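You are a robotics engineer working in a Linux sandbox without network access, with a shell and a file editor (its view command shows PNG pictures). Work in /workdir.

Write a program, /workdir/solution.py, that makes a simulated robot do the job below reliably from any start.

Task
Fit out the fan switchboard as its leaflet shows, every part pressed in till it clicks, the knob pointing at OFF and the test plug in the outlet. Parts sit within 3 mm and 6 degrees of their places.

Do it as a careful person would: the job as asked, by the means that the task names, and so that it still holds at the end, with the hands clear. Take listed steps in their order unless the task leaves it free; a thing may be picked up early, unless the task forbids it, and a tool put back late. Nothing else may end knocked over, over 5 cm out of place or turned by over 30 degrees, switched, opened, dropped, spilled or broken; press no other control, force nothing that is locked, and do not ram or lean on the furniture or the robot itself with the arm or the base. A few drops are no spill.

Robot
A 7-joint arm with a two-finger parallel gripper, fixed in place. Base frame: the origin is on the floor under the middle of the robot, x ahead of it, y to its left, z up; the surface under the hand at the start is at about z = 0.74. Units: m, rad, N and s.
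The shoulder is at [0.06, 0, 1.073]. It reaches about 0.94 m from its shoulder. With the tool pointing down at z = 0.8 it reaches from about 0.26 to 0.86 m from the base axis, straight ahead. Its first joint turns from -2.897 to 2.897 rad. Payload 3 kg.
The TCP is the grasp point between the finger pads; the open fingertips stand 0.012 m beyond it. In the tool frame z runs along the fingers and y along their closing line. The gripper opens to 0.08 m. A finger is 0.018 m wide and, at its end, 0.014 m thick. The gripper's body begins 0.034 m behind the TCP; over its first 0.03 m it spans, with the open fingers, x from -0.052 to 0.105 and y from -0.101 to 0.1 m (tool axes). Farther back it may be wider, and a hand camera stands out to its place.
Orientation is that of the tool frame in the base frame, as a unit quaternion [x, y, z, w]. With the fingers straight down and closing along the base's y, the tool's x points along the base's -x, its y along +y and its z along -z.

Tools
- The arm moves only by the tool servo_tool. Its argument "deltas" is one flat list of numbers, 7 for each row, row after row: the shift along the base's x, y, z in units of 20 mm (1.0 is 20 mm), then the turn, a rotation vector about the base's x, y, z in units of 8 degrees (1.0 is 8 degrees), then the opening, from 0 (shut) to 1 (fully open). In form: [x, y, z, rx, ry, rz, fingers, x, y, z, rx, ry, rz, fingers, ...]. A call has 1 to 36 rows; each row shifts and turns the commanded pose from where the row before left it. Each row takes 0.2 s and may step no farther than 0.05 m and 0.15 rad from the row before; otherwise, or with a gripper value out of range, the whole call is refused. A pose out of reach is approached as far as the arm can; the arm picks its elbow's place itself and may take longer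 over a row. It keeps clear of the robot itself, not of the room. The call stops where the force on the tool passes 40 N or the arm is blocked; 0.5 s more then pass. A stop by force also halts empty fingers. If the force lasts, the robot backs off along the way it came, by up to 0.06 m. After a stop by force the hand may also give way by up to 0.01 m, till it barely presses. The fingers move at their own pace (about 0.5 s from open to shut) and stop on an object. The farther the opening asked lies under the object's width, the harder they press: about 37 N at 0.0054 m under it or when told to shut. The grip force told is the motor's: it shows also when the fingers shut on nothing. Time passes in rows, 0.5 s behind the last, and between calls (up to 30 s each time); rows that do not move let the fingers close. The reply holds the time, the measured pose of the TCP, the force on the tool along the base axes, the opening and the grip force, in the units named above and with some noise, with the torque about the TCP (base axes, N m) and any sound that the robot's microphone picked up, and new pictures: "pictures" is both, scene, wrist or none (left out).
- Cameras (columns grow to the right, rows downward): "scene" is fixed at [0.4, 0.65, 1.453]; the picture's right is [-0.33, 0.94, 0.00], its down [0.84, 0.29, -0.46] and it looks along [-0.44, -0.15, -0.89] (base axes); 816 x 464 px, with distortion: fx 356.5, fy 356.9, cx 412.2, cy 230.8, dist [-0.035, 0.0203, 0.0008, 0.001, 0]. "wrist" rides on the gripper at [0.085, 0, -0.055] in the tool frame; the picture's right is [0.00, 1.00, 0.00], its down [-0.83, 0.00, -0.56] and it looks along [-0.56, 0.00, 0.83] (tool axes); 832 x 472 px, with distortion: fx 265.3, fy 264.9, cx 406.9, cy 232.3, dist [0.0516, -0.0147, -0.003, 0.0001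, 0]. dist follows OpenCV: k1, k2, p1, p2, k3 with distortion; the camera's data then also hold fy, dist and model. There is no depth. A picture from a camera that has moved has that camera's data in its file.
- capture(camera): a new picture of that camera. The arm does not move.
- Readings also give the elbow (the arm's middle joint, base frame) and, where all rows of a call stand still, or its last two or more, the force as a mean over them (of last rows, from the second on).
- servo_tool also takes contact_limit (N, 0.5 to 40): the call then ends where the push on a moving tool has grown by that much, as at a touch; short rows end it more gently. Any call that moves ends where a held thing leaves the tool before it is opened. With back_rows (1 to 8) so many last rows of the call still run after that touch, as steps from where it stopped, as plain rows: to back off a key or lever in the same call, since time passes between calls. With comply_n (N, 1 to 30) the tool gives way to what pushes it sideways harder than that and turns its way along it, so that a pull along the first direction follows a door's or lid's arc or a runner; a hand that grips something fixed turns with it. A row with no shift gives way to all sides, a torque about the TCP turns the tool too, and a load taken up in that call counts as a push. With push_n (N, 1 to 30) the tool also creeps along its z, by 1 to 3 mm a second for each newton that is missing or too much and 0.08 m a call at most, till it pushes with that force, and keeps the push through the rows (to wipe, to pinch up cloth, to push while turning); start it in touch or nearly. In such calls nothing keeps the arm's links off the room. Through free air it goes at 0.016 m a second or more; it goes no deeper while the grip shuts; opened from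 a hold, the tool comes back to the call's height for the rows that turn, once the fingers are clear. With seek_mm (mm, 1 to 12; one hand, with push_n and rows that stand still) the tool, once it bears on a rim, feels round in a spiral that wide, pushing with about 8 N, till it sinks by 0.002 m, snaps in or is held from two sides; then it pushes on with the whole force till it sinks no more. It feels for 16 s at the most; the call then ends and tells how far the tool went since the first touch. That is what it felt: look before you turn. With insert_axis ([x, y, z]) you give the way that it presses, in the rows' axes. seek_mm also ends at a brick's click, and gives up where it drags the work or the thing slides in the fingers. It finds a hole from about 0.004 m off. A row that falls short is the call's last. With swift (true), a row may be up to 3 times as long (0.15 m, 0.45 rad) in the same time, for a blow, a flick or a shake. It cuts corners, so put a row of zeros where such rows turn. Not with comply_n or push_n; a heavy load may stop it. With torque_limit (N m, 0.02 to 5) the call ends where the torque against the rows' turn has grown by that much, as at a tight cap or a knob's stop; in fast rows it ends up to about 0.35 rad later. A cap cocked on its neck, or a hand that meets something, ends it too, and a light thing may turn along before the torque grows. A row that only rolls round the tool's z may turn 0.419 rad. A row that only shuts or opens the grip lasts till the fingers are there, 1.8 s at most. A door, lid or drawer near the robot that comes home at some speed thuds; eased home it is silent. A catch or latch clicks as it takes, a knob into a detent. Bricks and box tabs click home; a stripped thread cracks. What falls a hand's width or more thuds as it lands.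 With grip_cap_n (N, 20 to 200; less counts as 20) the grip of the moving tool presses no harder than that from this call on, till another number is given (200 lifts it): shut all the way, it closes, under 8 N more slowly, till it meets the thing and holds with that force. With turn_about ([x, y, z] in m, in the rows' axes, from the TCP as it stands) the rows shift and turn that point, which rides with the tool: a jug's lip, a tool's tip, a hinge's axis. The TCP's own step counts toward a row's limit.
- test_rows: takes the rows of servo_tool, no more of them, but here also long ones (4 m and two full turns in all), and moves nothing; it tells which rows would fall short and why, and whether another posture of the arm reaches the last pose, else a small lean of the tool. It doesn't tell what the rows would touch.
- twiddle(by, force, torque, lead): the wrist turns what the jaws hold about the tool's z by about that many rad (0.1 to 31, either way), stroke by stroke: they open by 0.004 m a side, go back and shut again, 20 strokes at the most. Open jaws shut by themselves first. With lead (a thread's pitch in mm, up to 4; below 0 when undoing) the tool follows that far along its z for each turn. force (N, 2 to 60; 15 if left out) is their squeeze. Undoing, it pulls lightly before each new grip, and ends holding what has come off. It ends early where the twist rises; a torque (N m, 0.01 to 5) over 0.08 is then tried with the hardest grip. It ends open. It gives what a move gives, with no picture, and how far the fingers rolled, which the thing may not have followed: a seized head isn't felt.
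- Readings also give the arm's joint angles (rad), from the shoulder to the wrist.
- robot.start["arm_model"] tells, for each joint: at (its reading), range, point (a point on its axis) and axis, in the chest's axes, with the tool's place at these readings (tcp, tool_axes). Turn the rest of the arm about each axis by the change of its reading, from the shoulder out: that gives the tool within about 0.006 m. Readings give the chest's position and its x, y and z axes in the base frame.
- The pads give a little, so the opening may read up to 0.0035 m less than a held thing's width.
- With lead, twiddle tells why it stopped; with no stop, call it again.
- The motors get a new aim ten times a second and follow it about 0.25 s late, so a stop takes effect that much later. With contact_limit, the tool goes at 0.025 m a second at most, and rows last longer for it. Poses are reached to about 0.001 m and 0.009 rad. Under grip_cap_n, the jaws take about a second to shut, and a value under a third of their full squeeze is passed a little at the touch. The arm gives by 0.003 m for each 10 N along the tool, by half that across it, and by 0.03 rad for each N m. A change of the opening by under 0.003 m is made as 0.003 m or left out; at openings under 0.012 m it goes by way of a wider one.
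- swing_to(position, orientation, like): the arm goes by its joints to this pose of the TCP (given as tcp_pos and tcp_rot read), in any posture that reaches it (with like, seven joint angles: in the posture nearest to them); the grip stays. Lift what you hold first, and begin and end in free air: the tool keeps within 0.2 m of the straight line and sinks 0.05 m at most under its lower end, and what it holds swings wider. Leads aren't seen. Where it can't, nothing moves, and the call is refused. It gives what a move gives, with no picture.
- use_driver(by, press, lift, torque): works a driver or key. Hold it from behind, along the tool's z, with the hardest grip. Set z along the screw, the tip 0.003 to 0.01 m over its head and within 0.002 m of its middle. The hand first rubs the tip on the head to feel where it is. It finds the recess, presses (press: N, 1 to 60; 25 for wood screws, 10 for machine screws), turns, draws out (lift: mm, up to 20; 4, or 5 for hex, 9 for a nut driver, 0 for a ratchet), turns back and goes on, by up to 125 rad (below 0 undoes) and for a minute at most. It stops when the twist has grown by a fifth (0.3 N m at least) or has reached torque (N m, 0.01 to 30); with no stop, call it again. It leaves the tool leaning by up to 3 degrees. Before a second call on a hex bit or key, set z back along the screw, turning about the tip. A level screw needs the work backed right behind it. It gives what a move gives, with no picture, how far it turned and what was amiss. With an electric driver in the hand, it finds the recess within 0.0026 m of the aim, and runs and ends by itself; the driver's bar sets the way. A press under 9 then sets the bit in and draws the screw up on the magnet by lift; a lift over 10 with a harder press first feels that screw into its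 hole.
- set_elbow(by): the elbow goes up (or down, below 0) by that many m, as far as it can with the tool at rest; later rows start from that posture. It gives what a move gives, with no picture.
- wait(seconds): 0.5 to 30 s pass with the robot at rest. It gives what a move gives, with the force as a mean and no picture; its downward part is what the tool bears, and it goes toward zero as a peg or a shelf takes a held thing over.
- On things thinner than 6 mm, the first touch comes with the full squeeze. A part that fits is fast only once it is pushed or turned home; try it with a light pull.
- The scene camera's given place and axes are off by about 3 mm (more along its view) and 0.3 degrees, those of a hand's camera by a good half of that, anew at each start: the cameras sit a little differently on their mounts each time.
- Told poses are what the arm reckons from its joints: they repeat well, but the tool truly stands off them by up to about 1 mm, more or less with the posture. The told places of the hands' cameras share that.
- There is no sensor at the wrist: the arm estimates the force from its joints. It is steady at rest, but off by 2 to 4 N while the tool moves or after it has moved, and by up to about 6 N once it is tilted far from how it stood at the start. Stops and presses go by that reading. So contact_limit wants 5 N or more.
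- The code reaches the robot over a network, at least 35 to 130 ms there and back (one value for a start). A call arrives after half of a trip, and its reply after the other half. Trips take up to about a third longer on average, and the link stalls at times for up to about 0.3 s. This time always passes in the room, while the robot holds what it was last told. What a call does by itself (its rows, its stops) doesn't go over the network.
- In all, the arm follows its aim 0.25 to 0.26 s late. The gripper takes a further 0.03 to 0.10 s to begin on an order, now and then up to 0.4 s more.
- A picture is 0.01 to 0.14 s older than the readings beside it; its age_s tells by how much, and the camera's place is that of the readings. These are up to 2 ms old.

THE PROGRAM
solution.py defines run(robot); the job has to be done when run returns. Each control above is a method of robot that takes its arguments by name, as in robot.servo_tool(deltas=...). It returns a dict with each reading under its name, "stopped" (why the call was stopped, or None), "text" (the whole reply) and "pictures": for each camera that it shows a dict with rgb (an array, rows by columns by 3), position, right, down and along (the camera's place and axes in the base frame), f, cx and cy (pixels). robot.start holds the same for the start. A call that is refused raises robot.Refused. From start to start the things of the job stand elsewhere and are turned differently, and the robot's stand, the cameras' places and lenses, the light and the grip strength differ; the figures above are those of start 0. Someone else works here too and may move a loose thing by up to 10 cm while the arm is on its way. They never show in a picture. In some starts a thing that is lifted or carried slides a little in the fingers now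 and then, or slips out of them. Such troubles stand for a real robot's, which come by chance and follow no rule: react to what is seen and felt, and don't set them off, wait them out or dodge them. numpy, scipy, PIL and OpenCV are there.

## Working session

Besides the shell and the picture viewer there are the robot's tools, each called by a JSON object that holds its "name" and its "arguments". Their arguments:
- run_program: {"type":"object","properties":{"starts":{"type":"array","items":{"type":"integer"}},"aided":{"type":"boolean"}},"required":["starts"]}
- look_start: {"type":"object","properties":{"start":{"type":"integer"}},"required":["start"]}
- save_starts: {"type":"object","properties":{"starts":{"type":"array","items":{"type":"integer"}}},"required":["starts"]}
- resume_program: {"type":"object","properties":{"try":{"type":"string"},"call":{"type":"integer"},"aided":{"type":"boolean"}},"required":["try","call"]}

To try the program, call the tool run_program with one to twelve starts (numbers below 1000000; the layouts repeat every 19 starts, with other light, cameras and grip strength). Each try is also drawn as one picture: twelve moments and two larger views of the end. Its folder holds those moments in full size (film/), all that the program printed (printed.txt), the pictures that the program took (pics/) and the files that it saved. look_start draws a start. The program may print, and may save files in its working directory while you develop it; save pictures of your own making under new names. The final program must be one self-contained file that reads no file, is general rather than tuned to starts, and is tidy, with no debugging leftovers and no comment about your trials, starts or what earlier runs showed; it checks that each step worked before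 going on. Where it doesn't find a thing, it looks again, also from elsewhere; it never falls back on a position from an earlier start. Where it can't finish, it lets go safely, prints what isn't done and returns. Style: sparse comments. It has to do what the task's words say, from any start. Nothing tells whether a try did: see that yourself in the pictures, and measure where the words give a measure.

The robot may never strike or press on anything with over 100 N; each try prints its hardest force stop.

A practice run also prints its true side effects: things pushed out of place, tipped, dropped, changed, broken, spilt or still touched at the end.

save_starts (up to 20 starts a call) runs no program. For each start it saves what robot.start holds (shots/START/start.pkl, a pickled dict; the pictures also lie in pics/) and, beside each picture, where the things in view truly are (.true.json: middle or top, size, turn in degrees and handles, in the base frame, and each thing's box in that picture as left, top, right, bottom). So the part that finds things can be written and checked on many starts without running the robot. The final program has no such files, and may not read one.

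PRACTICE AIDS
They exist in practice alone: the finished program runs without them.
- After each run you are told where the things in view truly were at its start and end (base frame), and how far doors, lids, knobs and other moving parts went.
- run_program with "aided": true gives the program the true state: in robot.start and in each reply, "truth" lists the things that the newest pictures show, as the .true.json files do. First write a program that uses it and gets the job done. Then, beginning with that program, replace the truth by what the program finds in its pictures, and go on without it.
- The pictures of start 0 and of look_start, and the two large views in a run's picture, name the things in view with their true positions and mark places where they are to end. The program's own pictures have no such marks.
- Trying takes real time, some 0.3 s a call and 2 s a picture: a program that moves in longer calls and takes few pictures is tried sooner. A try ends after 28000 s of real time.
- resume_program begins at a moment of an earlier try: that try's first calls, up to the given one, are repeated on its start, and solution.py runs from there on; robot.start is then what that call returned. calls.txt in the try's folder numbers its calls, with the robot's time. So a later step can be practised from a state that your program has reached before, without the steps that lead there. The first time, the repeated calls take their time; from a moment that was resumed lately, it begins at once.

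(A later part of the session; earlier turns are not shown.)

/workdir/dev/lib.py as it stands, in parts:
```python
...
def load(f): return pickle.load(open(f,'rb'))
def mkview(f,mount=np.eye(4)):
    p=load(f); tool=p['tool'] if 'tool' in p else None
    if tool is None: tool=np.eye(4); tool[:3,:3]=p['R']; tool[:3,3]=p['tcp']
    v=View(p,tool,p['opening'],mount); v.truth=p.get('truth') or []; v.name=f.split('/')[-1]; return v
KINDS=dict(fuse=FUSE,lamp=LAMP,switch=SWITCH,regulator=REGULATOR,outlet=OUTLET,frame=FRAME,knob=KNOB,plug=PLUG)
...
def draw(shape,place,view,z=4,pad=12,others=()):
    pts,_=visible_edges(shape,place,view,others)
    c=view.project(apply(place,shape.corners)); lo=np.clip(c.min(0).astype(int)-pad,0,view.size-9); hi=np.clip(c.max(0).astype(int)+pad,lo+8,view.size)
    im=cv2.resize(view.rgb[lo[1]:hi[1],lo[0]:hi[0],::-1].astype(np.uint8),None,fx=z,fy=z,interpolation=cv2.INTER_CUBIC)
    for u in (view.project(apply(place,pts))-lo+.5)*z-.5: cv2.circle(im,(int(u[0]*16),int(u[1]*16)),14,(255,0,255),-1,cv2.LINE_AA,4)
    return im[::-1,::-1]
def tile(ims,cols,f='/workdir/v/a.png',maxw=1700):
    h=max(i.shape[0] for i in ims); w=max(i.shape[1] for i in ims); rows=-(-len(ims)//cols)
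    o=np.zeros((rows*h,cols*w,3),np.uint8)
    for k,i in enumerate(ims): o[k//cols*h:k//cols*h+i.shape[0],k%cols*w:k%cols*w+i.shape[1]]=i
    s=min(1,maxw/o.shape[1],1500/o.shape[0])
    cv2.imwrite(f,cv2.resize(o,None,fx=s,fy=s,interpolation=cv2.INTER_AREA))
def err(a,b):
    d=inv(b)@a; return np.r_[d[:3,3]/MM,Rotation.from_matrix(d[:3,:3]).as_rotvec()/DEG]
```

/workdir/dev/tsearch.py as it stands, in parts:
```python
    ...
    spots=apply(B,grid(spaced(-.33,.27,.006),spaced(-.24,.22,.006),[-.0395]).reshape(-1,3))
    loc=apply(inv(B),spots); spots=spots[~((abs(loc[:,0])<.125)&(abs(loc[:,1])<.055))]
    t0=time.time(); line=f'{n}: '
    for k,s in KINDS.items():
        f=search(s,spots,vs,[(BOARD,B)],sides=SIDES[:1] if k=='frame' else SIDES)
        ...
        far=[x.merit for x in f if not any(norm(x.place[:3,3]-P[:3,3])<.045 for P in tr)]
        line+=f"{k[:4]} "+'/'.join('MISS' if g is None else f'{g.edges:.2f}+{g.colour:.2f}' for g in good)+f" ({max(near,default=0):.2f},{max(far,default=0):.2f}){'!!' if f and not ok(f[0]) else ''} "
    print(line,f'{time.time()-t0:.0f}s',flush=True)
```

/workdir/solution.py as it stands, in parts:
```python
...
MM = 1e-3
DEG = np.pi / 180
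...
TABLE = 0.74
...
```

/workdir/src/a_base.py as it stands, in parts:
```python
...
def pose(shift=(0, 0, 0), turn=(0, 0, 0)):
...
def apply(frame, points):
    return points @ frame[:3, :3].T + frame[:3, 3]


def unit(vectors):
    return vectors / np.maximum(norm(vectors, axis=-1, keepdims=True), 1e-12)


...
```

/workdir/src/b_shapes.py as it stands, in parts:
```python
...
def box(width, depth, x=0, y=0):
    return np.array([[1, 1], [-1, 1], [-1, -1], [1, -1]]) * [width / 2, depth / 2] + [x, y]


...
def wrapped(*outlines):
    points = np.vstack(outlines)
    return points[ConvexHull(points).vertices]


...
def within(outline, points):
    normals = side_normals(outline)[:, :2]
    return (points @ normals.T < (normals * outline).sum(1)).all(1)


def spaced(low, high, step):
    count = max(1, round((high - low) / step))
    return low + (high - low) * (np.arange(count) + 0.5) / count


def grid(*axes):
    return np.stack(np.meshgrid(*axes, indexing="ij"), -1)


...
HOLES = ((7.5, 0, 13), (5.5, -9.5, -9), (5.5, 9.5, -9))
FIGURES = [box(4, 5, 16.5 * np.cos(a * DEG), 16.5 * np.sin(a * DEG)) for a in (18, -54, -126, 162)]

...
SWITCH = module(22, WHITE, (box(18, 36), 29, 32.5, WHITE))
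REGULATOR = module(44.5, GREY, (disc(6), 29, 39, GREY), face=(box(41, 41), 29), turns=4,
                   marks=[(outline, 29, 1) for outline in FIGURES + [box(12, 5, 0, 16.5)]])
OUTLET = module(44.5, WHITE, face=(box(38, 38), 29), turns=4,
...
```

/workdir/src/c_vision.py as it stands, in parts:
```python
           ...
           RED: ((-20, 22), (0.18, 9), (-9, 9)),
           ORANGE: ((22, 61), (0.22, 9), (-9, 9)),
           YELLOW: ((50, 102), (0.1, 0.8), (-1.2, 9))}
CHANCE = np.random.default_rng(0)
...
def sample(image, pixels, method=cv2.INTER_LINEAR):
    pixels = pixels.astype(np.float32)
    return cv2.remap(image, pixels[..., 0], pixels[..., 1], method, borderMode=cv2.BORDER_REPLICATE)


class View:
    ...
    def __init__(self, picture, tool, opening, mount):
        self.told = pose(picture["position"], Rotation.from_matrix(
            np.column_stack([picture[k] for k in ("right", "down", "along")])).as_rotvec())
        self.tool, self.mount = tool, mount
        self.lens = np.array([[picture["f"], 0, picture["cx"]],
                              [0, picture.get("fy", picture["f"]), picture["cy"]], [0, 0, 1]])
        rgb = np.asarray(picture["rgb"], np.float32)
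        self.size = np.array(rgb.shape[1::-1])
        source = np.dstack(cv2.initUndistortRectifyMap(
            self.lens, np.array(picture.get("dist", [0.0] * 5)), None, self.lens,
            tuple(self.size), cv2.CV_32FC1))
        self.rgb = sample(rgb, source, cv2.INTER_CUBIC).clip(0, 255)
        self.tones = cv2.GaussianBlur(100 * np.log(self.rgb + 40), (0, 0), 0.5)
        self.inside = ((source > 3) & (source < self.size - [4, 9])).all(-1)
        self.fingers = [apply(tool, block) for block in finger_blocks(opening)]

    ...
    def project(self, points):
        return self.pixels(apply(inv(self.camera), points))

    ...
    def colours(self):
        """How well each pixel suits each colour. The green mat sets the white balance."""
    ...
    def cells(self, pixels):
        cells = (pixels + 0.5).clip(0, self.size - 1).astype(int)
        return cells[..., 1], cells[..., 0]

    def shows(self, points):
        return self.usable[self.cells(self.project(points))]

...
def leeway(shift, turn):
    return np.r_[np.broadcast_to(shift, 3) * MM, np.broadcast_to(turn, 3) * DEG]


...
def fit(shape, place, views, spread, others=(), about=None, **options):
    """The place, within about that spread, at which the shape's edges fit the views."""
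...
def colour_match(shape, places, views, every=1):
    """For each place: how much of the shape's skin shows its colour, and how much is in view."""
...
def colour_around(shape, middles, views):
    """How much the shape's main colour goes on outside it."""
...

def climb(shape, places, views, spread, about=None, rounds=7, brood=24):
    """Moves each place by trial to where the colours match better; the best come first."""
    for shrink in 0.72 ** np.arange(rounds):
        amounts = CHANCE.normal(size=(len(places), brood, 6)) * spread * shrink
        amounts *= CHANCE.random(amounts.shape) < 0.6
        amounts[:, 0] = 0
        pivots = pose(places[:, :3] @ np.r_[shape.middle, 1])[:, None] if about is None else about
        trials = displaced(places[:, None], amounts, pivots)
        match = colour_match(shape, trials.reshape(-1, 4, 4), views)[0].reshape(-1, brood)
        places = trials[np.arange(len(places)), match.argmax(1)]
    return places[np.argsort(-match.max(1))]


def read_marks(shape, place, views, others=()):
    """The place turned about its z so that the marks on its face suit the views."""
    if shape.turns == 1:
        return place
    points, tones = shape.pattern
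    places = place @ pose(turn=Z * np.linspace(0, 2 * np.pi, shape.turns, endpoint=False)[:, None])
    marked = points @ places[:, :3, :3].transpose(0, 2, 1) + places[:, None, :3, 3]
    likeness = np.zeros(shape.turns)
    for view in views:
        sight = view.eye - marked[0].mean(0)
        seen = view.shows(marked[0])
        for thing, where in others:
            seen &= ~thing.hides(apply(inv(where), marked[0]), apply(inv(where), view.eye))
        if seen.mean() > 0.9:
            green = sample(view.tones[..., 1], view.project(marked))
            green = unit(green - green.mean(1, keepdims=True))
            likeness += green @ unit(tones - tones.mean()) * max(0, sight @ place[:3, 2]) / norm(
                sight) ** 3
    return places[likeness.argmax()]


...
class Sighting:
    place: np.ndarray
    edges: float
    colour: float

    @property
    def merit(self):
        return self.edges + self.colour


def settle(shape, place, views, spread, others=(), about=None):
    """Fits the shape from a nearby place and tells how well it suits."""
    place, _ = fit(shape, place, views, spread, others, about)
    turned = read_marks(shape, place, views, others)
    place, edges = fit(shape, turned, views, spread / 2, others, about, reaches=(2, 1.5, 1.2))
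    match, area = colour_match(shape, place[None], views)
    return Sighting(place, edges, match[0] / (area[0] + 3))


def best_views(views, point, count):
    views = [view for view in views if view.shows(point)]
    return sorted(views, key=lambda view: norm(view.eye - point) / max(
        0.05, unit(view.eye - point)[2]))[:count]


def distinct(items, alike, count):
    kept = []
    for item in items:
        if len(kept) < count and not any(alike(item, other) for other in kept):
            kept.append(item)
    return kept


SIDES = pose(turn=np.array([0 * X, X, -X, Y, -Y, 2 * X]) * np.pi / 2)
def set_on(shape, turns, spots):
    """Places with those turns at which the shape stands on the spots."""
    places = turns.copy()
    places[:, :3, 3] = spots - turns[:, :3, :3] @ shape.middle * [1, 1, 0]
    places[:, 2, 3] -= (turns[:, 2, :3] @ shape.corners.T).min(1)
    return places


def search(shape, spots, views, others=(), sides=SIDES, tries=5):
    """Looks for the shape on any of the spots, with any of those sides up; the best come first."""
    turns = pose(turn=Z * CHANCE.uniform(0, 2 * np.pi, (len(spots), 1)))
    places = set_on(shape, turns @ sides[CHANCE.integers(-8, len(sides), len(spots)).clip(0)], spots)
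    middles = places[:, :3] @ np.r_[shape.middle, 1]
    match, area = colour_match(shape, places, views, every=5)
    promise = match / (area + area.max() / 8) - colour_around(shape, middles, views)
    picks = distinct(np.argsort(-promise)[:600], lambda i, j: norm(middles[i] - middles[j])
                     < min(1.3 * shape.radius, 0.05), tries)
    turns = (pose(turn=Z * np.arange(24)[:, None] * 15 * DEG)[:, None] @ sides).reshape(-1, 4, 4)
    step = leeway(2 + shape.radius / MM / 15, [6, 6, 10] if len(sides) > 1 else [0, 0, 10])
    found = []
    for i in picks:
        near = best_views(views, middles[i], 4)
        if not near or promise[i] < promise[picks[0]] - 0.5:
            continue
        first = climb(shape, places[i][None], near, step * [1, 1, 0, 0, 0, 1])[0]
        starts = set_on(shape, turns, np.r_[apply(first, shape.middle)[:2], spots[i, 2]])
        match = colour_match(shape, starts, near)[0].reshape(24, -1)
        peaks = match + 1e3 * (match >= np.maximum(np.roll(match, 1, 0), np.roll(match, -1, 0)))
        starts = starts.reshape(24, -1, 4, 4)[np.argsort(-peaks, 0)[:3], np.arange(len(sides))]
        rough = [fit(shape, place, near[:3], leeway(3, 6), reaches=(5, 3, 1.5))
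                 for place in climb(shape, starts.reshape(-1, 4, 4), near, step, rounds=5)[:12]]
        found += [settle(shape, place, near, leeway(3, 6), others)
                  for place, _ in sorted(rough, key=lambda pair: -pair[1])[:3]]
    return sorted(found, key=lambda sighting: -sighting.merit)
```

```bash
cd /workdir; python3 - <<'E'
s=open('src/c_vision.py').read()
a=s.index("def search(")
s=s[:a]+'''def likely_places(shape, spots, views, sides, count):
    turns = pose(turn=Z * CHANCE.uniform(0, 2 * np.pi, (len(spots), 1)))
    places = set_on(shape, turns @ sides[CHANCE.integers(-8, len(sides), len(spots)).clip(0)], spots)
    picks = np.arange(len(spots))
    for apart, keep in ((0.012, 50), (min(1.3 * shape.radius, 0.05), count)):
        if len(picks) < len(spots):
            places[picks] = climb(shape, places[picks], views, leeway([6, 6, 0], [0, 0, 20]), every=4)
        middles = places[:, :3] @ np.r_[shape.middle, 1]
        match, area = colour_match(shape, places[picks], views, every=4)
        promise = match / (area + area.max() / 5) - colour_around(shape, middles[picks], views)
        order = np.argsort(-promise)[:500]
        picks = distinct(picks[order[promise[order] > promise.max() - 0.45]],
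                         lambda i, j: norm(middles[i] - middles[j]) < apart, keep)
        picks = np.array(picks)
    return zip(places[picks], np.c_[middles[picks, :2], spots[picks, 2]])


def search(shape, spots, views, others=(), sides=SIDES, tries=4):
    """Looks for the shape on any of the spots, with any of those sides up; the best come first."""
    turns = (pose(turn=Z * np.arange(24)[:, None] * 15 * DEG)[:, None] @ sides).reshape(-1, 4, 4)
    step = leeway(2 + shape.radius / MM / 40, [6, 6, 8] if len(sides) > 1 else [0, 0, 8])
    found = []
    for place, spot in likely_places(shape, spots, views, sides, tries):
        near = best_views(views, apply(place, shape.middle), 4)
        if not near:
            continue
        starts = set_on(shape, turns, spot)
        match = colour_match(shape, starts, near)[0].reshape(24, -1)
        peaks = match + 1e3 * (match >= np.maximum(np.roll(match, 1, 0), np.roll(match, -1, 0)))
        starts = starts.reshape(24, -1, 4, 4)[np.argsort(-peaks, 0)[:3], np.arange(len(sides))]
        starts = climb(shape, starts.reshape(-1, 4, 4), near, step, every=2)
        match = colour_match(shape, starts, near)[0]
        rough = [fit(shape, start, near[:3], leeway(3, 6), reaches=(5, 3, 1.5))
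                 for start in starts[(match > 0.75 * match.max()) | (starts[:, 2, 2] > 0.9)]]
        rough.sort(key=lambda pair: -pair[1] - 0.1 * pair[0][2, 2])
        found += [settle(shape, start, near, leeway(3, 6), others) for start, _ in rough[:3]]
    return sorted(found, key=lambda sighting: -sighting.merit)
'''
s=s.replace('''def climb(shape, places, views, spread, about=None, rounds=7, brood=24):
    """Moves each place by trial to where the colours match better; the best come first."""
    for shrink in 0.72 ** np.arange(rounds):''','''def climb(shape, places, views, spread, about=None, every=1, brood=20):
    """Moves each place by trial to where the colours match better."""
    for shrink in 0.72 ** np.arange(6):''')
s=s.replace('''        match = colour_match(shape, trials.reshape(-1, 4, 4), views)[0].reshape(-1, brood)
        places = trials[np.arange(len(places)), match.argmax(1)]
    return places[np.argsort(-match.max(1))]''','''        match = colour_match(shape, trials.reshape(-1, 4, 4), views, every)[0].reshape(-1, brood)
        places = trials[np.arange(len(places)), match.argmax(1)]
    return places''')
s=s.replace('''    """The place turned about its z so that the marks on its face suit the views."""
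    if shape.turns == 1:
        return place
''','''    """The place turned about its z to suit the marks on its face, and how well they suit."""
    if shape.turns == 1:
        return place, 0.0
''')
s=s.replace("    likeness = np.zeros(shape.turns)\n","    likeness, weights = np.zeros(shape.turns), 1e-6\n")
s=s.replace('''        if seen.mean() > 0.9:
            green = sample(view.tones[..., 1], view.project(marked))
            green = unit(green - green.mean(1, keepdims=True))
            likeness += green @ unit(tones - tones.mean()) * max(0, sight @ place[:3, 2]) / norm(
                sight) ** 3
    return places[likeness.argmax()]''','''        weight = sight @ place[:3, 2] / norm(sight) ** 3
        if seen.mean() > 0.9 and unit(sight) @ place[:3, 2] > 0.25:
            green = sample(view.tones[..., 1], view.project(marked))
            green = unit(green - green.mean(1, keepdims=True))
            likeness += green @ unit(tones - tones.mean()) * weight
            weights += weight
    return places[likeness.argmax()], likeness.max() / weights''')
s=s.replace('''    colour: float

    @property
    def merit(self):
        return self.edges + self.colour
''','''    colour: float
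    marks: float

    @property
    def merit(self):
        return self.edges + self.colour + 0.4 * (self.marks - 0.3) * (self.marks != 0)
''')
s=s.replace("    turned = read_marks(shape, place, views, others)\n","    turned, marks = read_marks(shape, place, views, others)\n").replace("match[0] / (area[0] + 3))","match[0] / (area[0] + 3), marks)")
open('src/c_vision.py','w').write(s)
s=open('dev/tsearch.py').read()
s=s.replace("spots=spots[~((abs(loc[:,0])<.125)&(abs(loc[:,1])<.055))]","""spots=spots[~((abs(loc[:,0])<.125)&(abs(loc[:,1])<.055))]
    green=sum(v.colours[(*v.cells(v.project(spots)),MAT)]>.5 for v in vs)>1
    spots=spots[within(wrapped(spots[green,:2]),spots[:,:2])]""").replace("{g.edges:.2f}+{g.colour:.2f}","{g.edges:.2f}+{g.colour:.2f}{f\"+{g.marks:.1f}\" if g.marks else \"\"}")
open('dev/tsearch.py','w').write(s)
E
cd dev; export OMP_NUM_THREADS=1 OPENBLAS_NUM_THREADS=1; (python3 tsearch.py 0 1 2 3 4 & python3 tsearch.py 5 6 7 8 9; wait)
```

```text
0: fuse 0.62+0.75 (1.01,0.00) lamp 0.62+0.84 (0.00,0.67) swit 0.69+0.83/0.62+0.90 (0.00,1.16) regu 0.69+0.74+0.2 (0.00,1.07) outl 0.87+0.82+0.9 (0.00,1.15) fram 0.75+0.96 (0.11,0.55) knob 0.86+0.82+0.8 (0.00,1.38) plug  (0.00,1.36)!!  8s
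5: fuse 0.61+0.65 (0.00,0.79) lamp 0.63+0.85 (0.00,0.00) swit 0.56+0.79/0.56+0.88 (0.00,1.29) regu 0.74+0.79+0.2 (0.00,1.09) outl 0.71+0.88+0.9 (0.00,1.17) fram 0.84+0.99 (0.02,1.21) knob 0.74+0.83+0.8 (0.00,0.00) plug MISS (0.90,0.83)!!  12s
1: fuse 0.65+0.86 (0.00,0.00) lamp 0.76+0.81 (0.00,0.68) swit 0.68+0.83/0.71+0.86 (0.00,1.07) regu 0.75+0.70+0.2 (0.00,1.09) outl 0.85+0.91+0.9 (0.00,1.24) fram 0.84+0.98 (-0.02,0.00) knob 0.94+0.79+0.8 (0.00,0.00) plug MISS (0.97,0.81)!!  7s
6: fuse 0.53+0.72 (0.00,0.55) lamp 0.53+0.65 (1.22,0.61)!! swit 0.58+0.82/0.67+0.77 (0.45,0.90) regu 0.56+0.73+0.2 (0.00,0.97) outl 0.67+0.87+0.9 (0.00,1.09) fram 0.76+0.92 (-0.06,1.02) knob 0.66+0.76+0.7 (0.00,1.15) plug 0.75+0.73+0.9 (0.80,0.73)  11s
2: fuse 0.55+0.76 (1.11,1.12) lamp 0.76+0.87 (0.00,0.63) swit 0.67+0.83/0.64+0.84 (0.34,1.00) regu 0.72+0.58+0.2 (0.00,1.35)!! outl 0.85+0.88+0.9 (0.00,1.30) fram 0.88+0.92 (-0.05,0.46) knob 0.94+0.77+0.8 (0.00,1.40) plug 0.74+0.78+0.8 (1.07,0.87)  12s
7: fuse 0.61+0.54 (0.00,0.72) lamp 0.77+0.86 (0.00,0.57) swit 0.64+0.74/0.65+0.73 (0.00,1.03) regu 0.67+0.62+0.2 (0.84,0.97) outl 0.75+0.73+0.9 (0.00,1.12) fram 0.80+0.85 (0.23,0.58) knob 0.74+0.82+0.7 (0.00,1.23) plug MISS (1.12,0.89)!!  11s
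3: fuse 0.72+0.55 (0.74,0.81) lamp 0.70+0.89 (0.00,0.54) swit 0.78+0.81/0.70+0.83 (0.00,1.03) regu 0.68+0.62+0.1 (0.00,1.07) outl 0.73+0.85+0.9 (0.00,1.20) fram 0.84+0.95 (-0.02,0.00) knob 0.81+0.63+0.8 (0.00,1.16) plug 0.72+0.77+0.8 (1.16,0.92)  9s
8: fuse 0.58+0.68 (0.00,0.68) lamp 0.66+0.75 (0.00,0.86) swit 0.64+0.74/MISS (0.00,1.05) regu 0.74+0.65+0.2 (0.00,1.13) outl 0.76+0.83+0.9 (0.00,1.32) fram 0.86+0.89 (0.09,0.97) knob 0.80+0.79+0.8 (0.00,0.51) plug 0.78+0.70+0.4 (1.07,0.85)  9s
4: fuse 0.63+0.76 (0.66,0.84) lamp 0.68+0.82 (0.00,0.81) swit 0.74+0.86/0.80+0.87 (0.00,1.06) regu 0.68+0.71+0.2 (1.05,0.99) outl 0.83+0.83+0.9 (0.00,1.02) fram 0.78+0.99 (-0.04,1.07) knob 0.83+0.82+0.8 (0.00,0.00) plug MISS (1.42,0.94)!!  9s
9: fuse 0.61+0.77 (0.00,0.79) lamp 0.72+0.85 (0.00,0.74) swit 0.70+0.83/0.58+0.89 (0.00,0.95) regu 0.80+0.67+0.2 (0.00,1.05) outl 0.95+0.80+0.9 (0.00,1.20) fram 0.90+0.89 (0.20,0.89) knob 0.90+0.82+0.8 (0.00,1.39) plug 0.93+0.80+0.9 (0.87,1.33)  10s
```

```bash
cd /workdir/dev; cat > t1.py <<'E'
from lib import *
lab=load('label.pkl'); ims=[]
for n,kind in [(1,'plug'),(4,'plug'),(5,'plug'),(7,'plug'),(8,'switch'),(6,'lamp')]:
    B,E,things=lab[n]; shape=KINDS[kind]
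    vs=[mkview(f'../data/{n}/{k}.pkl',E) for k in ['s1','s2','s3','s4','s5','s6']]
    spots=apply(B,grid(spaced(-.33,.27,.006),spaced(-.24,.22,.006),[-.0395]).reshape(-1,3))
    loc=apply(inv(B),spots); spots=spots[~((abs(loc[:,0])<.125)&(abs(loc[:,1])<.055))]
    green=sum(v.colours[(*v.cells(v.project(spots)),MAT)]>.5 for v in vs)>1
    spots=spots[within(wrapped(spots[green,:2]),spots[:,:2])]
    lp=list(likely_places(shape,spots,vs,SIDES,6))
    for k,P in things:
        if k!=kind: continue
        near=best_views(vs,apply(P,shape.middle),4)
        print(n,kind,[round(norm(s[:2]-P[:2,3])/MM) for _,s in lp],[v.name for v in near],'true',colour_match(shape,P[None],near)[0], 'climbed',[err(q,P).round(0) for q in climb(shape,np.array([P]*2),near,leeway(3,6),every=2)])
        ims+=[draw(shape,P,v,2.5,pad=25) for v in near]+[np.zeros((9,9,3),np.uint8)]*(4-len(near))
tile(ims,8)
# regulator top
acc=[]
for n in range(19):
    B,E,things=lab[n]; P=dict(things)['regulator']
    vs=best_views([mkview(f'../data/{n}/{k}.pkl',E) for k in ['s1','s2','s3','s4','s5','s6']],P[:3,3],1)
    g=grid(np.arange(22,-22,-.1),np.arange(-22,22,.1),[29.])[:,:,0][...,[1,0,2]]*MM
    im=sample(vs[0].tones[...,1],vs[0].project(apply(P,g))); acc.append(im-np.median(im))
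im=cv2.cvtColor((np.median(acc,0)*4+60).clip(0,255).astype(np.uint8),cv2.COLOR_GRAY2BGR)
for o,_,_ in REGULATOR.marks: cv2.polylines(im,[np.int32(np.c_[220+o[:,0]*10,220-o[:,1]*10])],True,(0,0,255))
cv2.imwrite('../v/b.png',im)
E
python3 t1.py
```

```text
1 plug [4, 501, 43, 488, 547, 528] ['s5.pkl'] true [48.95] climbed [array([ 1.,  1., -0.,  0., -2., -2.]), array([-1.,  0., -3.,  0.,  2., -1.])]
4 plug [0, 432] ['s5.pkl', 's1.pkl', 's4.pkl', 's2.pkl'] true [188.15] climbed [array([ 0.,  0., -1., -0.,  0.,  0.]), array([-0.,  0., -1.,  0.,  1.,  1.])]
5 plug [10, 470, 47, 503, 492, 534] ['s5.pkl', 's1.pkl', 's4.pkl', 's3.pkl'] true [141.61] climbed [array([-2., -1., -3., -3.,  3., -3.]), array([ 0., -1., -2., -5.,  4.,  8.])]
7 plug [6, 439, 487, 508, 451] ['s6.pkl', 's5.pkl', 's1.pkl', 's4.pkl'] true [184.91] climbed [array([-2., -0., -0., -2.,  2., -0.]), array([ 0., -0., -0., -3., -2.,  6.])]
8 switch [2, 178, 248, 243, 87] ['s4.pkl', 's3.pkl', 's1.pkl', 's2.pkl'] true [192.52] climbed [array([ 0., -0.,  2.,  1., -0.,  0.]), array([ 1.,  1.,  1.,  1., -2.,  0.])]
8 switch [243, 90, 6, 432, 165] ['s3.pkl', 's2.pkl', 's1.pkl', 's4.pkl'] true [182.38] climbed [array([-1.,  0., -1., -1., -1.,  2.]), array([-1.,  1., -0.,  1.,  2.,  0.])]
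6 lamp [1, 384, 411, 427, 405, 425] ['s5.pkl', 's1.pkl', 's4.pkl', 's3.pkl'] true [161.74] climbed [array([ 0., -1.,  0., -2., -0.,  0.]), array([-0., -2.,  1., -4.,  1.,  1.])]
```

View /workdir/v/a.png

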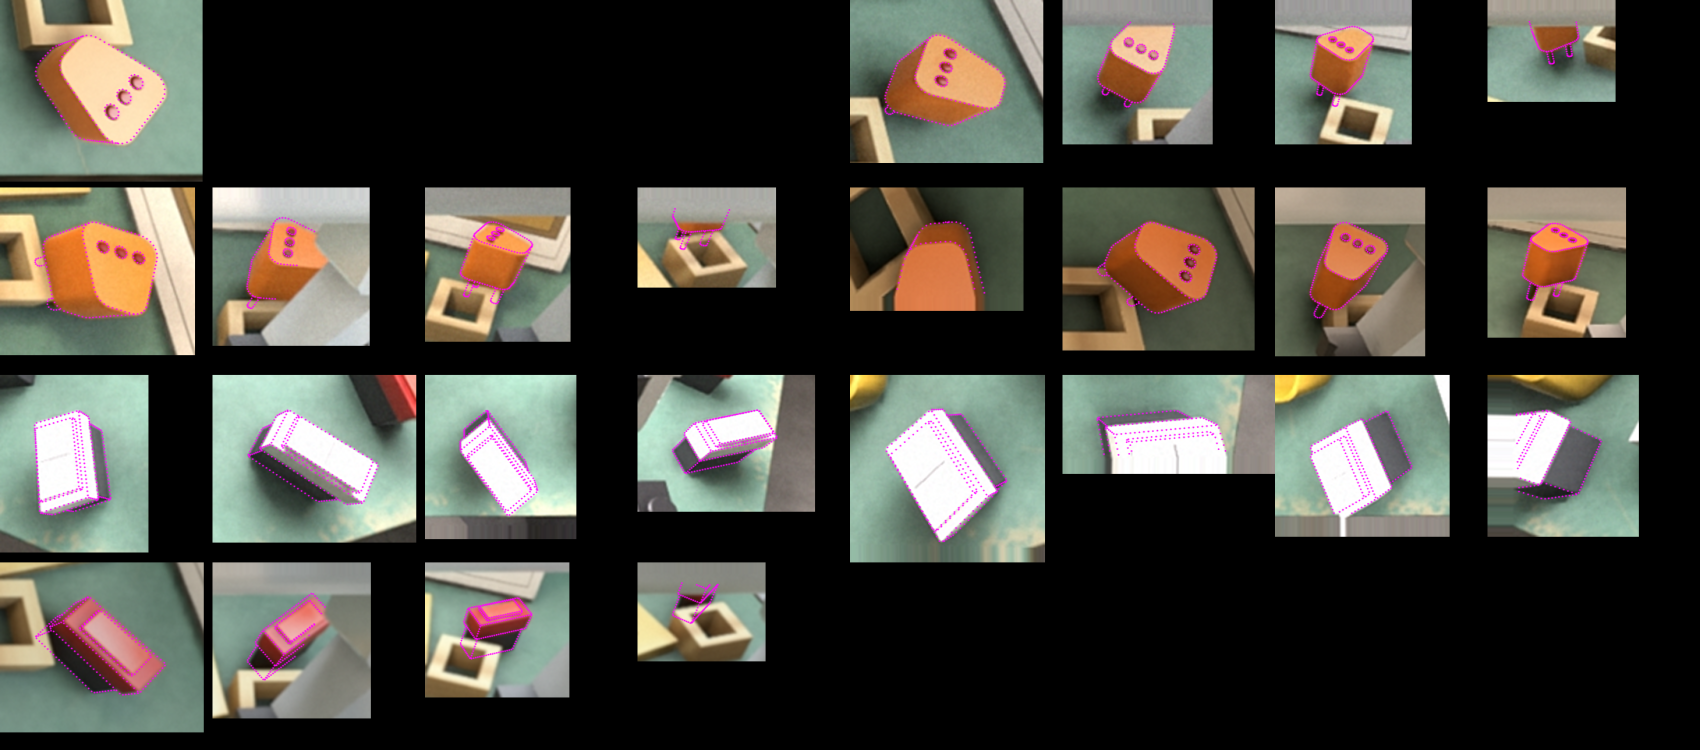

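View /workdir/v/b.png

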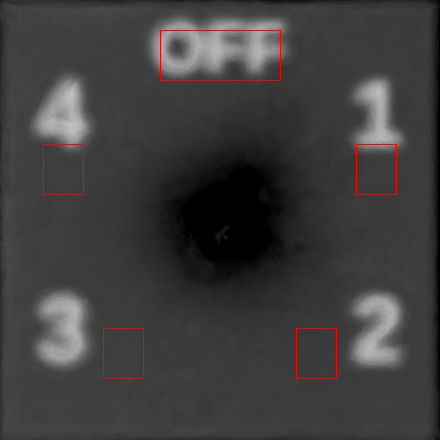

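```bash
cd /workdir; python3 - <<'E'
s=open('src/b_shapes.py').read()
a=s.index("FIGURES ="); b=s.index("\n",a)
s=s[:a]+"FIGURES = [box(13, 5, 0, 17.3)] + [box(4.5, 7, x, y) for x in (-15.8, 15.8) for y in (-11, 11)]"+s[b:]
s=s.replace("face=(box(41, 41), 29), turns=4,\n                   marks=[(outline, 29, 1) for outline in FIGURES + [box(12, 5, 0, 16.5)]])","face=(box(41, 41), 29), turns=4,\n                   marks=[(outline, 29, 1) for outline in FIGURES])")
open('src/b_shapes.py','w').write(s)
s=open('src/c_vision.py').read()
s=s.replace("self.inside = ((source > 3) & (source < self.size - [4, 9])).all(-1)","self.inside = ((source > 3) & (source < self.size - 4)).all(-1)\n        self.inside[-32:] = False")
s=s.replace("np.argsort(-peaks, 0)[:3]","np.argsort(-peaks, 0)[:4]").replace("reaches=(5, 3, 1.5))","reaches=(6, 4, 2.5, 1.5))")
s=s.replace("ORANGE: ((22, 61)","ORANGE: ((22, 58)")
open('src/c_vision.py','w').write(s)
s=open('dev/tsearch.py').read()
s=s.replace("'s5','s6']]","'s5','s6','plug0']]")
open('dev/tsearch.py','w').write(s)
E
cd dev; export OMP_NUM_THREADS=1 OPENBLAS_NUM_THREADS=1; (python3 tsearch.py 1 2 3 4 10 11 12 13 14 & python3 tsearch.py 5 6 7 8 15 16 17 18; wait) | sed 's/0\./\./g'
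```

```text
1: fuse .65+.86 (.00,.82) lamp .71+.86 (.00,.66) swit .68+.83/.70+.88 (.00,1.15) regu .75+.70+.6 (.00,.89) outl .85+.91+.9 (.00,1.23) fram .85+.98 (.00,.00) knob .93+.79+.8 (.00,.00) plug MISS (.70,.67)!!  12s
5: fuse .61+.64 (.00,.74) lamp .63+.85 (.00,.60) swit .55+.79/.56+.88 (.00,1.29) regu .57+.75+.7 (.00,1.07) outl .71+.88+.9 (.00,1.03) fram .72+.98 (-.01,1.14) knob .75+.83+.8 (.00,.00) plug MISS (.93,.66)!!  13s
2: fuse .55+.76 (.00,.51) lamp .76+.87 (.00,.68) swit .67+.84/.57+.83 (.00,1.30) regu .72+.59+.6 (.00,1.59)!! outl .85+.88+.9 (.00,1.29) fram .88+.99 (-.03,.51) knob .83+.81+.8 (.00,1.29) plug .75+.67+.9 (.97,.63)  14s
6: fuse .53+.72 (.00,.55) lamp .56+.77 (.00,.92) swit .59+.82/.67+.77 (.00,.90) regu .56+.76+.6 (.00,.97) outl .67+.87+.9 (.00,1.10) fram .76+.92 (-.07,1.06) knob .66+.75+.7 (.00,.00) plug .79+.63+.9 (.81,.56)  15s
3: fuse .66+.54 (.00,.79) lamp .70+.89 (.00,1.15) swit .78+.81/.70+.83 (.00,.95) regu .58+.69+.5 (.00,1.35) outl .72+.85+.9 (.00,1.18) fram .76+.98 (-.01,.57) knob .83+.63+.8 (.00,1.45) plug MISS (.95,.89)!!  12s
7: fuse .60+.52 (.00,.71) lamp .77+.86 (.00,.56) swit .63+.74/.65+.73 (.00,1.03) regu .67+.62+.5 (.00,.82) outl .75+.73+.9 (.00,.00) fram .88+.96 (.18,.66) knob .86+.80+.8 (.00,1.35) plug .80+.74+.9 (.87,.67)  11s
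4: fuse .60+.72 (.00,.77) lamp .69+.88 (.00,.77) swit .74+.86/.81+.87 (.00,1.00) regu .68+.71+.5 (.00,.82) outl .83+.83+.9 (.00,.37) fram .76+.99 (-.19,.00) knob .83+.82+.8 (.00,.00) plug .76+.69+.9 (.94,.72)  10s
8: fuse .57+.69 (.00,.79) lamp .66+.75 (.00,.57) swit .64+.75/.55+.84 (.00,1.21) regu .69+.70+.6 (.00,.93) outl .77+.83+.9 (.00,1.29) fram .88+.90 (.03,.67) knob .80+.79+.8 (.00,1.13) plug .83+.50+.9 (1.09,.67)  11s
10: fuse .71+.80 (.00,.81) lamp .56+.90 (.00,.89) swit .77+.86/.75+.88 (.00,1.21) regu .66+.81+.6 (.00,1.02) outl .88+.88+.9 (.00,.97) fram .80+.96 (1.19,1.12) knob .75+.81+.8 (.00,.00) plug .80+.73+.9 (.78,.79)  11s
15: fuse .54+.60 (.00,.71) lamp .65+.87 (.00,.38) swit .63+.82/.70+.87 (.00,1.15) regu .62+.76+.7 (1.09,.66) outl .63+.86+.9 (.00,1.11) fram .79+.99 (.05,.00) knob .83+.80+.7 (.00,.00) plug MISS (.92,.70)!!  10s
11: fuse .55+.90 (.00,.80) lamp .71+.86 (.00,.64) swit .79+.86/.73+.87 (.00,1.15) regu .79+.70+.6 (.00,.86) outl .85+.85+.9 (.00,1.13) fram .73+.98 (-.05,.00) knob .94+.80+.9 (.00,1.33) plug MISS (.81,.85)!!  13s
16: fuse .52+.61 (.96,1.01) lamp .64+.84 (.00,.79) swit .82+.87/.74+.88 (.00,1.05) regu .70+.72+.7 (.00,.74) outl .75+.85+.9 (.00,1.21) fram .80+.98 (.20,1.19) knob .80+.88+.8 (.00,.00) plug .72+.78+.8 (.90,.87)  11s
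12: fuse .57+.65 (.00,.78) lamp .72+.86 (.00,.62) swit .69+.85/.75+.82 (.00,1.10) regu .71+.80+.6 (.00,.88) outl .82+.86+.9 (.00,1.20) fram .82+.99 (.00,.00) knob .85+.80+.8 (.00,1.13) plug .87+.67+.9 (.90,.70)  10s
17: fuse .57+.64 (.00,.75) lamp MISS (.00,.72)!! swit .71+.86/.72+.87 (.00,1.00) regu .71+.82+.7 (.00,.80) outl .80+.81+.9 (.00,1.11) fram .88+.99 (.04,1.03) knob .88+.82+.8 (.00,1.18) plug .79+.70+.9 (.97,.81)  12s
13: fuse .63+.62 (.00,.76) lamp .68+.84 (.00,.67) swit .68+.84/.64+.87 (.00,1.30) regu .69+.69+.5 (.00,.97) outl .72+.86+.8 (.00,1.22) fram .85+.99 (1.24,1.15) knob MISS (1.59,1.38)!! plug MISS (1.13,.74)!!  13s
18: fuse .60+.70 (.00,.76) lamp .63+.81 (.00,.59) swit .66+.81/.63+.87 (.00,1.10) regu .72+.67+.6 (.00,.97) outl .73+.86+.9 (.00,1.04) fram .82+.92 (-.15,.00) knob .79+.77+.6 (.00,1.42) plug .76+.48+.9 (.51,1.00)  10s
14: fuse .69+.74 (.00,.81) lamp .73+.84 (.00,.34) swit .68+.83/.62+.80 (.00,1.15) regu .69+.71+.6 (.00,.78) outl .87+.89+.9 (.00,1.23) fram .87+.99 (.00,.00) knob .87+.74+.8 (.00,.00) plug .75+.73+.8 (.86,.81)  10s
```

```bash
cd /workdir/dev; cat > tboard.py <<'E'
from lib import *
lab=load('label.pkl')
for n in range(19):
    B,E,things=lab[n]; t0=time.time()
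    vs=[mkview(f'../data/{n}/s0.pkl')]
    spots=grid(spaced(-.9,.9,.008),spaced(-.9,.9,.008),[TABLE]).reshape(-1,3)
    spots=spots[(abs(norm(spots[:,:2],axis=1)-.58)<.3)]
    green=sum(v.colours[(*v.cells(v.project(spots)),MAT)]>.5 for v in vs)>0
    spots=spots[within(wrapped(spots[green,:2]),spots[:,:2])]
    f=search(BOARD,spots,vs,sides=SIDES[:1],tries=3)
    print(n,len(spots),[f'{x.edges:.2f}+{x.colour:.2f}+{x.marks:.2f}' for x in f[:2]],err(f[0].place,B).round(1),f'{f[-1].merit:.2f} {time.time()-t0:.1f}s')
E
OMP_NUM_THREADS=1 python3 tboard.py
```

```text
0 7654 ['0.67+0.63+0.47', '0.68+0.63+0.45'] [ 0.8 -1.6  2.7  0.3 -0.4  0.1] 0.05 0.6s
1 5515 ['0.83+0.77+0.47', '0.83+0.77+0.45'] [-0.2 -0.9  0.6  0.4  0.4  0.4] 1.66 0.4s
2 5000 ['0.73+0.73+0.67', '0.72+0.73+0.62'] [-1.3 -2.3  5.2 -0.3  0.2 -0.1] 0.19 0.3s
3 4495 ['0.89+0.77+0.00', '0.87+0.77+0.00'] [-1.1 -0.3  1.2  0.5  0.1  0.3] 0.01 0.3s
4 4802 ['0.85+0.78+0.34', '0.85+0.78+0.33'] [-0.6  0.8 -1.1  0.4  0.1  0.1] 0.32 0.5sTraceback (most recent call last):
  File "/workdir/dev/tboard.py", line 11, in <module>
    print(n,len(spots),[f'{x.edges:.2f}+{x.colour:.2f}+{x.marks:.2f}' for x in f[:2]],err(f[0].place,B).round(1),f'{f[-1].merit:.2f} {time.time()-t0:.1f}s')
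                                                                                          ~^^^
IndexError: list index out of range
```

```bash
cd /workdir/dev; cat > t1.py <<'E'
from lib import *
lab=load('label.pkl'); ims=[]
for n,kind in [(1,'plug'),(11,'plug'),(15,'plug'),(17,'lamp')]:
    B,E,things=lab[n]; shape=KINDS[kind]; P=dict(things)[kind]
    vs=[mkview(f'../data/{n}/{k}.pkl',E) for k in ['s1','s2','s3','s4','s5','s6','plug0']]
    spots=apply(B,grid(spaced(-.33,.27,.006),spaced(-.24,.22,.006),[-.0395]).reshape(-1,3))
    loc=apply(inv(B),spots); spots=spots[~((abs(loc[:,0])<.125)&(abs(loc[:,1])<.055))]
    green=sum(v.colours[(*v.cells(v.project(spots)),MAT)]>.5 for v in vs)>1
    spots=spots[within(wrapped(spots[green,:2]),spots[:,:2])]
    lp=list(likely_places(shape,spots,vs,SIDES,4)); print(n,[round(norm(s[:2]-P[:2,3])/MM) for _,s in lp])
    place,spot=min(lp,key=lambda x:norm(x[1]-P[:3,3])); sides=SIDES
    near=best_views(vs,apply(P,shape.middle),4)
    turns = (pose(turn=Z * np.arange(24)[:, None] * 15 * DEG)[:, None] @ sides).reshape(-1, 4, 4)
    starts = set_on(shape, turns, spot)
    match = colour_match(shape, starts, near)[0].reshape(24, -1); print(match[:,0].round(0),'true yaw idx',np.arctan2(P[1,0],P[0,0])/DEG%360/15,colour_match(shape,P[None],near)[0])
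    peaks = match + 1e3 * (match >= np.maximum(np.roll(match, 1, 0), np.roll(match, -1, 0)))
    starts = starts.reshape(24, -1, 4, 4)[np.argsort(-peaks, 0)[:4], np.arange(len(sides))][:,0]
    for s in climb(shape,starts,near,leeway(2.7,[6,6,8]),every=2):
        r,g=fit(shape,s,near[:3],leeway(3,6),reaches=(6,4,2.5,1.5)); print(err(s,P).round(0),colour_match(shape,s[None],near)[0],err(r,P).round(0),round(g,2))
E
python3 t1.py
```

```text
1 [4, 496, 502, 527]
[67. 64. 61. 59. 63. 68. 69. 72. 72. 68. 73. 77. 76. 73. 76. 75. 82. 80. 73. 69. 67. 63. 70. 71.] true yaw idx 23.774148931227863 [86.52]
[   3.   -1.   -1.   -3.    1. -117.] [85.63] [   3.   -4.   -0.   -4.   -2. -107.] 0.28
[  1.  -2.  -4.   8.   3. 177.] [85.17] [  1.  -1.  -0.   8.  -1. 176.] 0.24
[   2.   -6.   -2.  -13.  -11. -149.] [81.04] [  -0.   -5.   -2.  -17.   -5. -145.] 0.21
[  3.  -2.  -0.  -3.   4. 111.] [72.99] [  4.  -7.  -0. -11.  15. 103.] 0.15
11 [6, 424, 66, 435]
[111. 104. 101. 102. 101. 101. 106.  99.  96.  84.  80.  79.  86.  85.  86.  91.  95.  92.  90.  93. 106. 125. 126. 116.] true yaw idx 14.254444956136556 [135.5]
[ -4.   1.  -4.   5.  -5. 111.] [129.91] [ -2.  -2.   0.   1.  -3. 105.] 0.41
[  -1.   -5.    1.    2.   -6. -124.] [110.73] [   1.   -5.    2.    1.   -3. -128.] 0.24
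[  -1.   -1.   -3.    4.    1. -169.] [121.44] [  -0.   -1.   -4.    9.    2. -169.] 0.25
[ 0.  2. -2.  0. -3.  5.] [134.71] [ 0.  0.  1.  0.  0. -0.] 0.89
15 [17, 480, 460, 485]
[164. 158. 159. 162. 159. 154. 147. 147. 148. 143. 146. 145. 142. 141. 151. 161. 163. 160. 154. 153. 164. 166. 168. 166.] true yaw idx 6.3028824444333 [193.85]
[  11.  -10.  -10.   -0.   -4. -119.] [185.88] [  12.  -14.   -9.   -2.  -12. -116.] 0.19
[  3. -10.  -3.  -1.  11. 148.] [193.42] [  5.  -9.  -5.  -6.  13. 144.] 0.19
[ 15.  -8.  -9.  10.  -6. -56.] [177.91] [ 17.  -7.  -9.  13.  -7. -57.] 0.2
[ 6. -6. -4.  0. -3. 38.] [185.36] [ 6. -6. -5.  0. -3. 37.] 0.16
17 [351, 411, 82, 464]
[ 2.  1. -0.  0.  2.  2.  3.  4.  5.  5.  3.  3.  2.  1. -0.  0.  2.  2.  3.  4.  5.  5.  3.  3.] true yaw idx 17.4221300101663 [103.14]
[  45.  -73.   -2.   11.  -20. -149.] [4.28] [  45.  -74.    1.   13.  -22. -150.] 0.15
[ 41. -72.  -3.  -1.  -8.  37.] [7.43] [ 40. -75.   0.  -1.  -3.  41.] 0.27
[ 46. -77.   3. -18.   4.  86.] [6.93] [ 45. -77.   1. -15.   6.  86.] 0.13
[ 46. -77.  -5.  -1. -25. -90.] [8.03] [ 44. -77.  -6.  -3. -22. -89.] 0.14
```

```bash
cd /workdir; python3 - <<'E'
s=open('src/c_vision.py').read()
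a=s.index("    turns = (pose(turn=Z * np.arange(24)")
s=s[:a]+'''    turns = (pose(turn=Z * np.arange(12)[:, None] * 30 * DEG)[:, None] @ sides).reshape(-1, 4, 4)
    step = leeway([4, 4, 2], [5, 5, 12] if len(sides) > 1 else [0, 0, 12])
    found = []
    for spot in likely_spots(shape, spots, views, sides, tries):
        near = best_views(views, spot + shape.corners - shape.middle * [1, 1, 0], 4)
        starts = climb(shape, set_on(shape, turns, spot), near, step, every=3)
        match = colour_match(shape, starts, near)[0]
        starts = starts[np.argsort(-match - 0.1 * np.abs(match) * (starts[:, 2, 2] > 0.9))[:12]]
        rough = [fit(shape, start, near[:3], leeway(3, 6), reaches=(6, 4, 2.5, 1.5))
                 for start in starts]
        rough.sort(key=lambda pair: -pair[1] - 0.1 * pair[0][2, 2])
        found += [settle(shape, start, near, leeway(3, 6), others) for start, _ in rough[:3]]
    return sorted(found, key=lambda sighting: -sighting.merit)
'''
s=s.replace("def likely_places(","def likely_spots(").replace("    return zip(places[picks], np.c_[middles[picks, :2], spots[picks, 2]])","    return np.c_[middles[picks, :2], spots[picks, 2]]")
a=s.index("def best_views"); b=s.index("def distinct")
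s=s[:a]+'''def best_views(views, points, count):
    def worth(view):
        sight = view.eye - points.mean(0)
        return view.shows(points).mean() ** 2 * sight[2] / norm(sight) ** 2
    return sorted(views, key=worth, reverse=True)[:count]


'''+s[b:]
open('src/c_vision.py','w').write(s)
E
cd dev; cat > t1.py <<'E'
from lib import *
lab=load('label.pkl'); ims=[]
for n,kind in [(17,'lamp'),(13,'knob')]:
    B,E,things=lab[n]; shape=KINDS[kind]; P=dict(things)[kind]
    vs=[mkview(f'../data/{n}/{k}.pkl',E) for k in ['s1','s2','s3','s4','s5','s6','plug0']]
    print(apply(inv(B),P[:3,3]),[colour_match(shape,P[None],[v]) for v in vs],colour_around(shape,apply(P,shape.middle)[None],vs))
    ims+=[draw(shape,P,v,2,pad=40) for v in best_views(vs,apply(P,shape.corners),4)]
tile(ims,4)
E
python3 t1.py;  OMP_NUM_THREADS=1 python3 tboard.py
```

```text
[ 0.22  0.19 -0.04] [(array([0.]), array([0.])), (array([0.]), array([0.])), (array([0.]), array([0.])), (array([1.38]), array([1.79])), (array([70.39]), array([75.98])), (array([0.]), array([0.])), (array([32.75]), array([38.52]))] [0.09]
[-0.25  0.07 -0.04] [(array([36.44]), array([44.31])), (array([33.37]), array([44.61])), (array([29.11]), array([42.78])), (array([0.]), array([0.])), (array([0.]), array([0.])), (array([30.77]), array([35.37])), (array([0.]), array([0.]))] [0.26]
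0 7654 ['0.68+0.63+0.45', '0.68+0.63+0.45'] [ 0.9 -1.3  2.5 -0.1 -0.5  0.1] 0.74 1.6s
1 5515 ['0.83+0.77+0.45', '0.83+0.77+0.45'] [-0.2 -0.9  0.3  0.4  0.3  0.4] 0.80 1.9s
2 5000 ['0.73+0.73+0.67', '0.72+0.73+0.62'] [-1.3 -2.3  5.1 -0.3  0.2 -0.1] 0.47 2.1s
3 4495 ['0.89+0.77+0.00', '0.89+0.77+0.00'] [-1.1 -0.3  1.2  0.5  0.1  0.3] 0.32 1.7s
4 4802 ['0.65+0.58+-0.02', '0.65+0.57+-0.02'] [  19.6    0.8   -1.5   -1.3    0.6 -179.8] 0.47 1.8s
5 3818 ['0.77+0.78+0.00', '0.77+0.78+0.00'] [ 2.7 -1.5  2.5  0.4  0.6  0.4] 0.08 1.5s
6 5218 ['0.58+0.77+0.47', '0.57+0.77+0.47'] [-0.3  0.9 -0.4  0.8  0.4  0.4] 0.33 1.8s
7 2905 ['0.87+0.76+0.40', '0.87+0.76+0.40'] [ 0.1  0.9 -3.9  0.4  0.  -0.5] 0.79 1.7s
8 3678 ['0.71+0.69+0.00', '0.71+0.69+0.00'] [ 0.1 -0.6 -1.8  4.  -0.1  0. ] 0.55 1.8s
9 4264 ['0.90+0.73+0.00', '0.90+0.73+0.00'] [  0.8   1.5   1.3  -0.2  -0.8 179.8] 0.29 1.9s
10 6521 ['0.76+0.76+0.30', '0.76+0.76+0.30'] [   0.7    2.7    1.7   -0.1    0.3 -179.5] 0.12 2.1s
11 4788 ['0.83+0.80+0.41', '0.83+0.80+0.41'] [-0.7  1.7 -2.   0.8  0.2  0.1] 0.33 1.9s
12 4118 ['0.71+0.79+0.00', '0.71+0.79+0.00'] [ 0.9  0.2 -0.4  0.5  0.   0. ] 0.45 1.5s
13 4635 ['0.79+0.75+0.61', '0.79+0.75+0.62'] [-0.7  3.5  0.8  0.2 -0.   0.3] 0.93 1.3s
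14 4356 ['0.87+0.73+0.43', '0.86+0.73+0.43'] [ 3.  -2.6 -1.6 -0.1  0.  -0.1] 1.64 0.9s
15 5352 ['0.67+0.73+0.62', '0.67+0.73+0.62'] [ 1.8 -1.   4.7 -0.5 -0.1 -0.2] 0.42 1.6s
16 4653 ['0.70+0.73+0.46', '0.70+0.73+0.46'] [ 3.7 -0.8  6.5 -0.2 -0.7 -0.5] 0.62 2.5s
17 4912 ['0.76+0.73+0.60', '0.76+0.73+0.60'] [-1.2 -1.8  1.3 -0.   0.4  0.1] 0.58 1.3s
18 3696 ['0.74+0.71+0.68', '0.74+0.71+0.68'] [-0.2 -2.  -3.9  0.4 -0.3 -0.2] 0.17 2.0s
```

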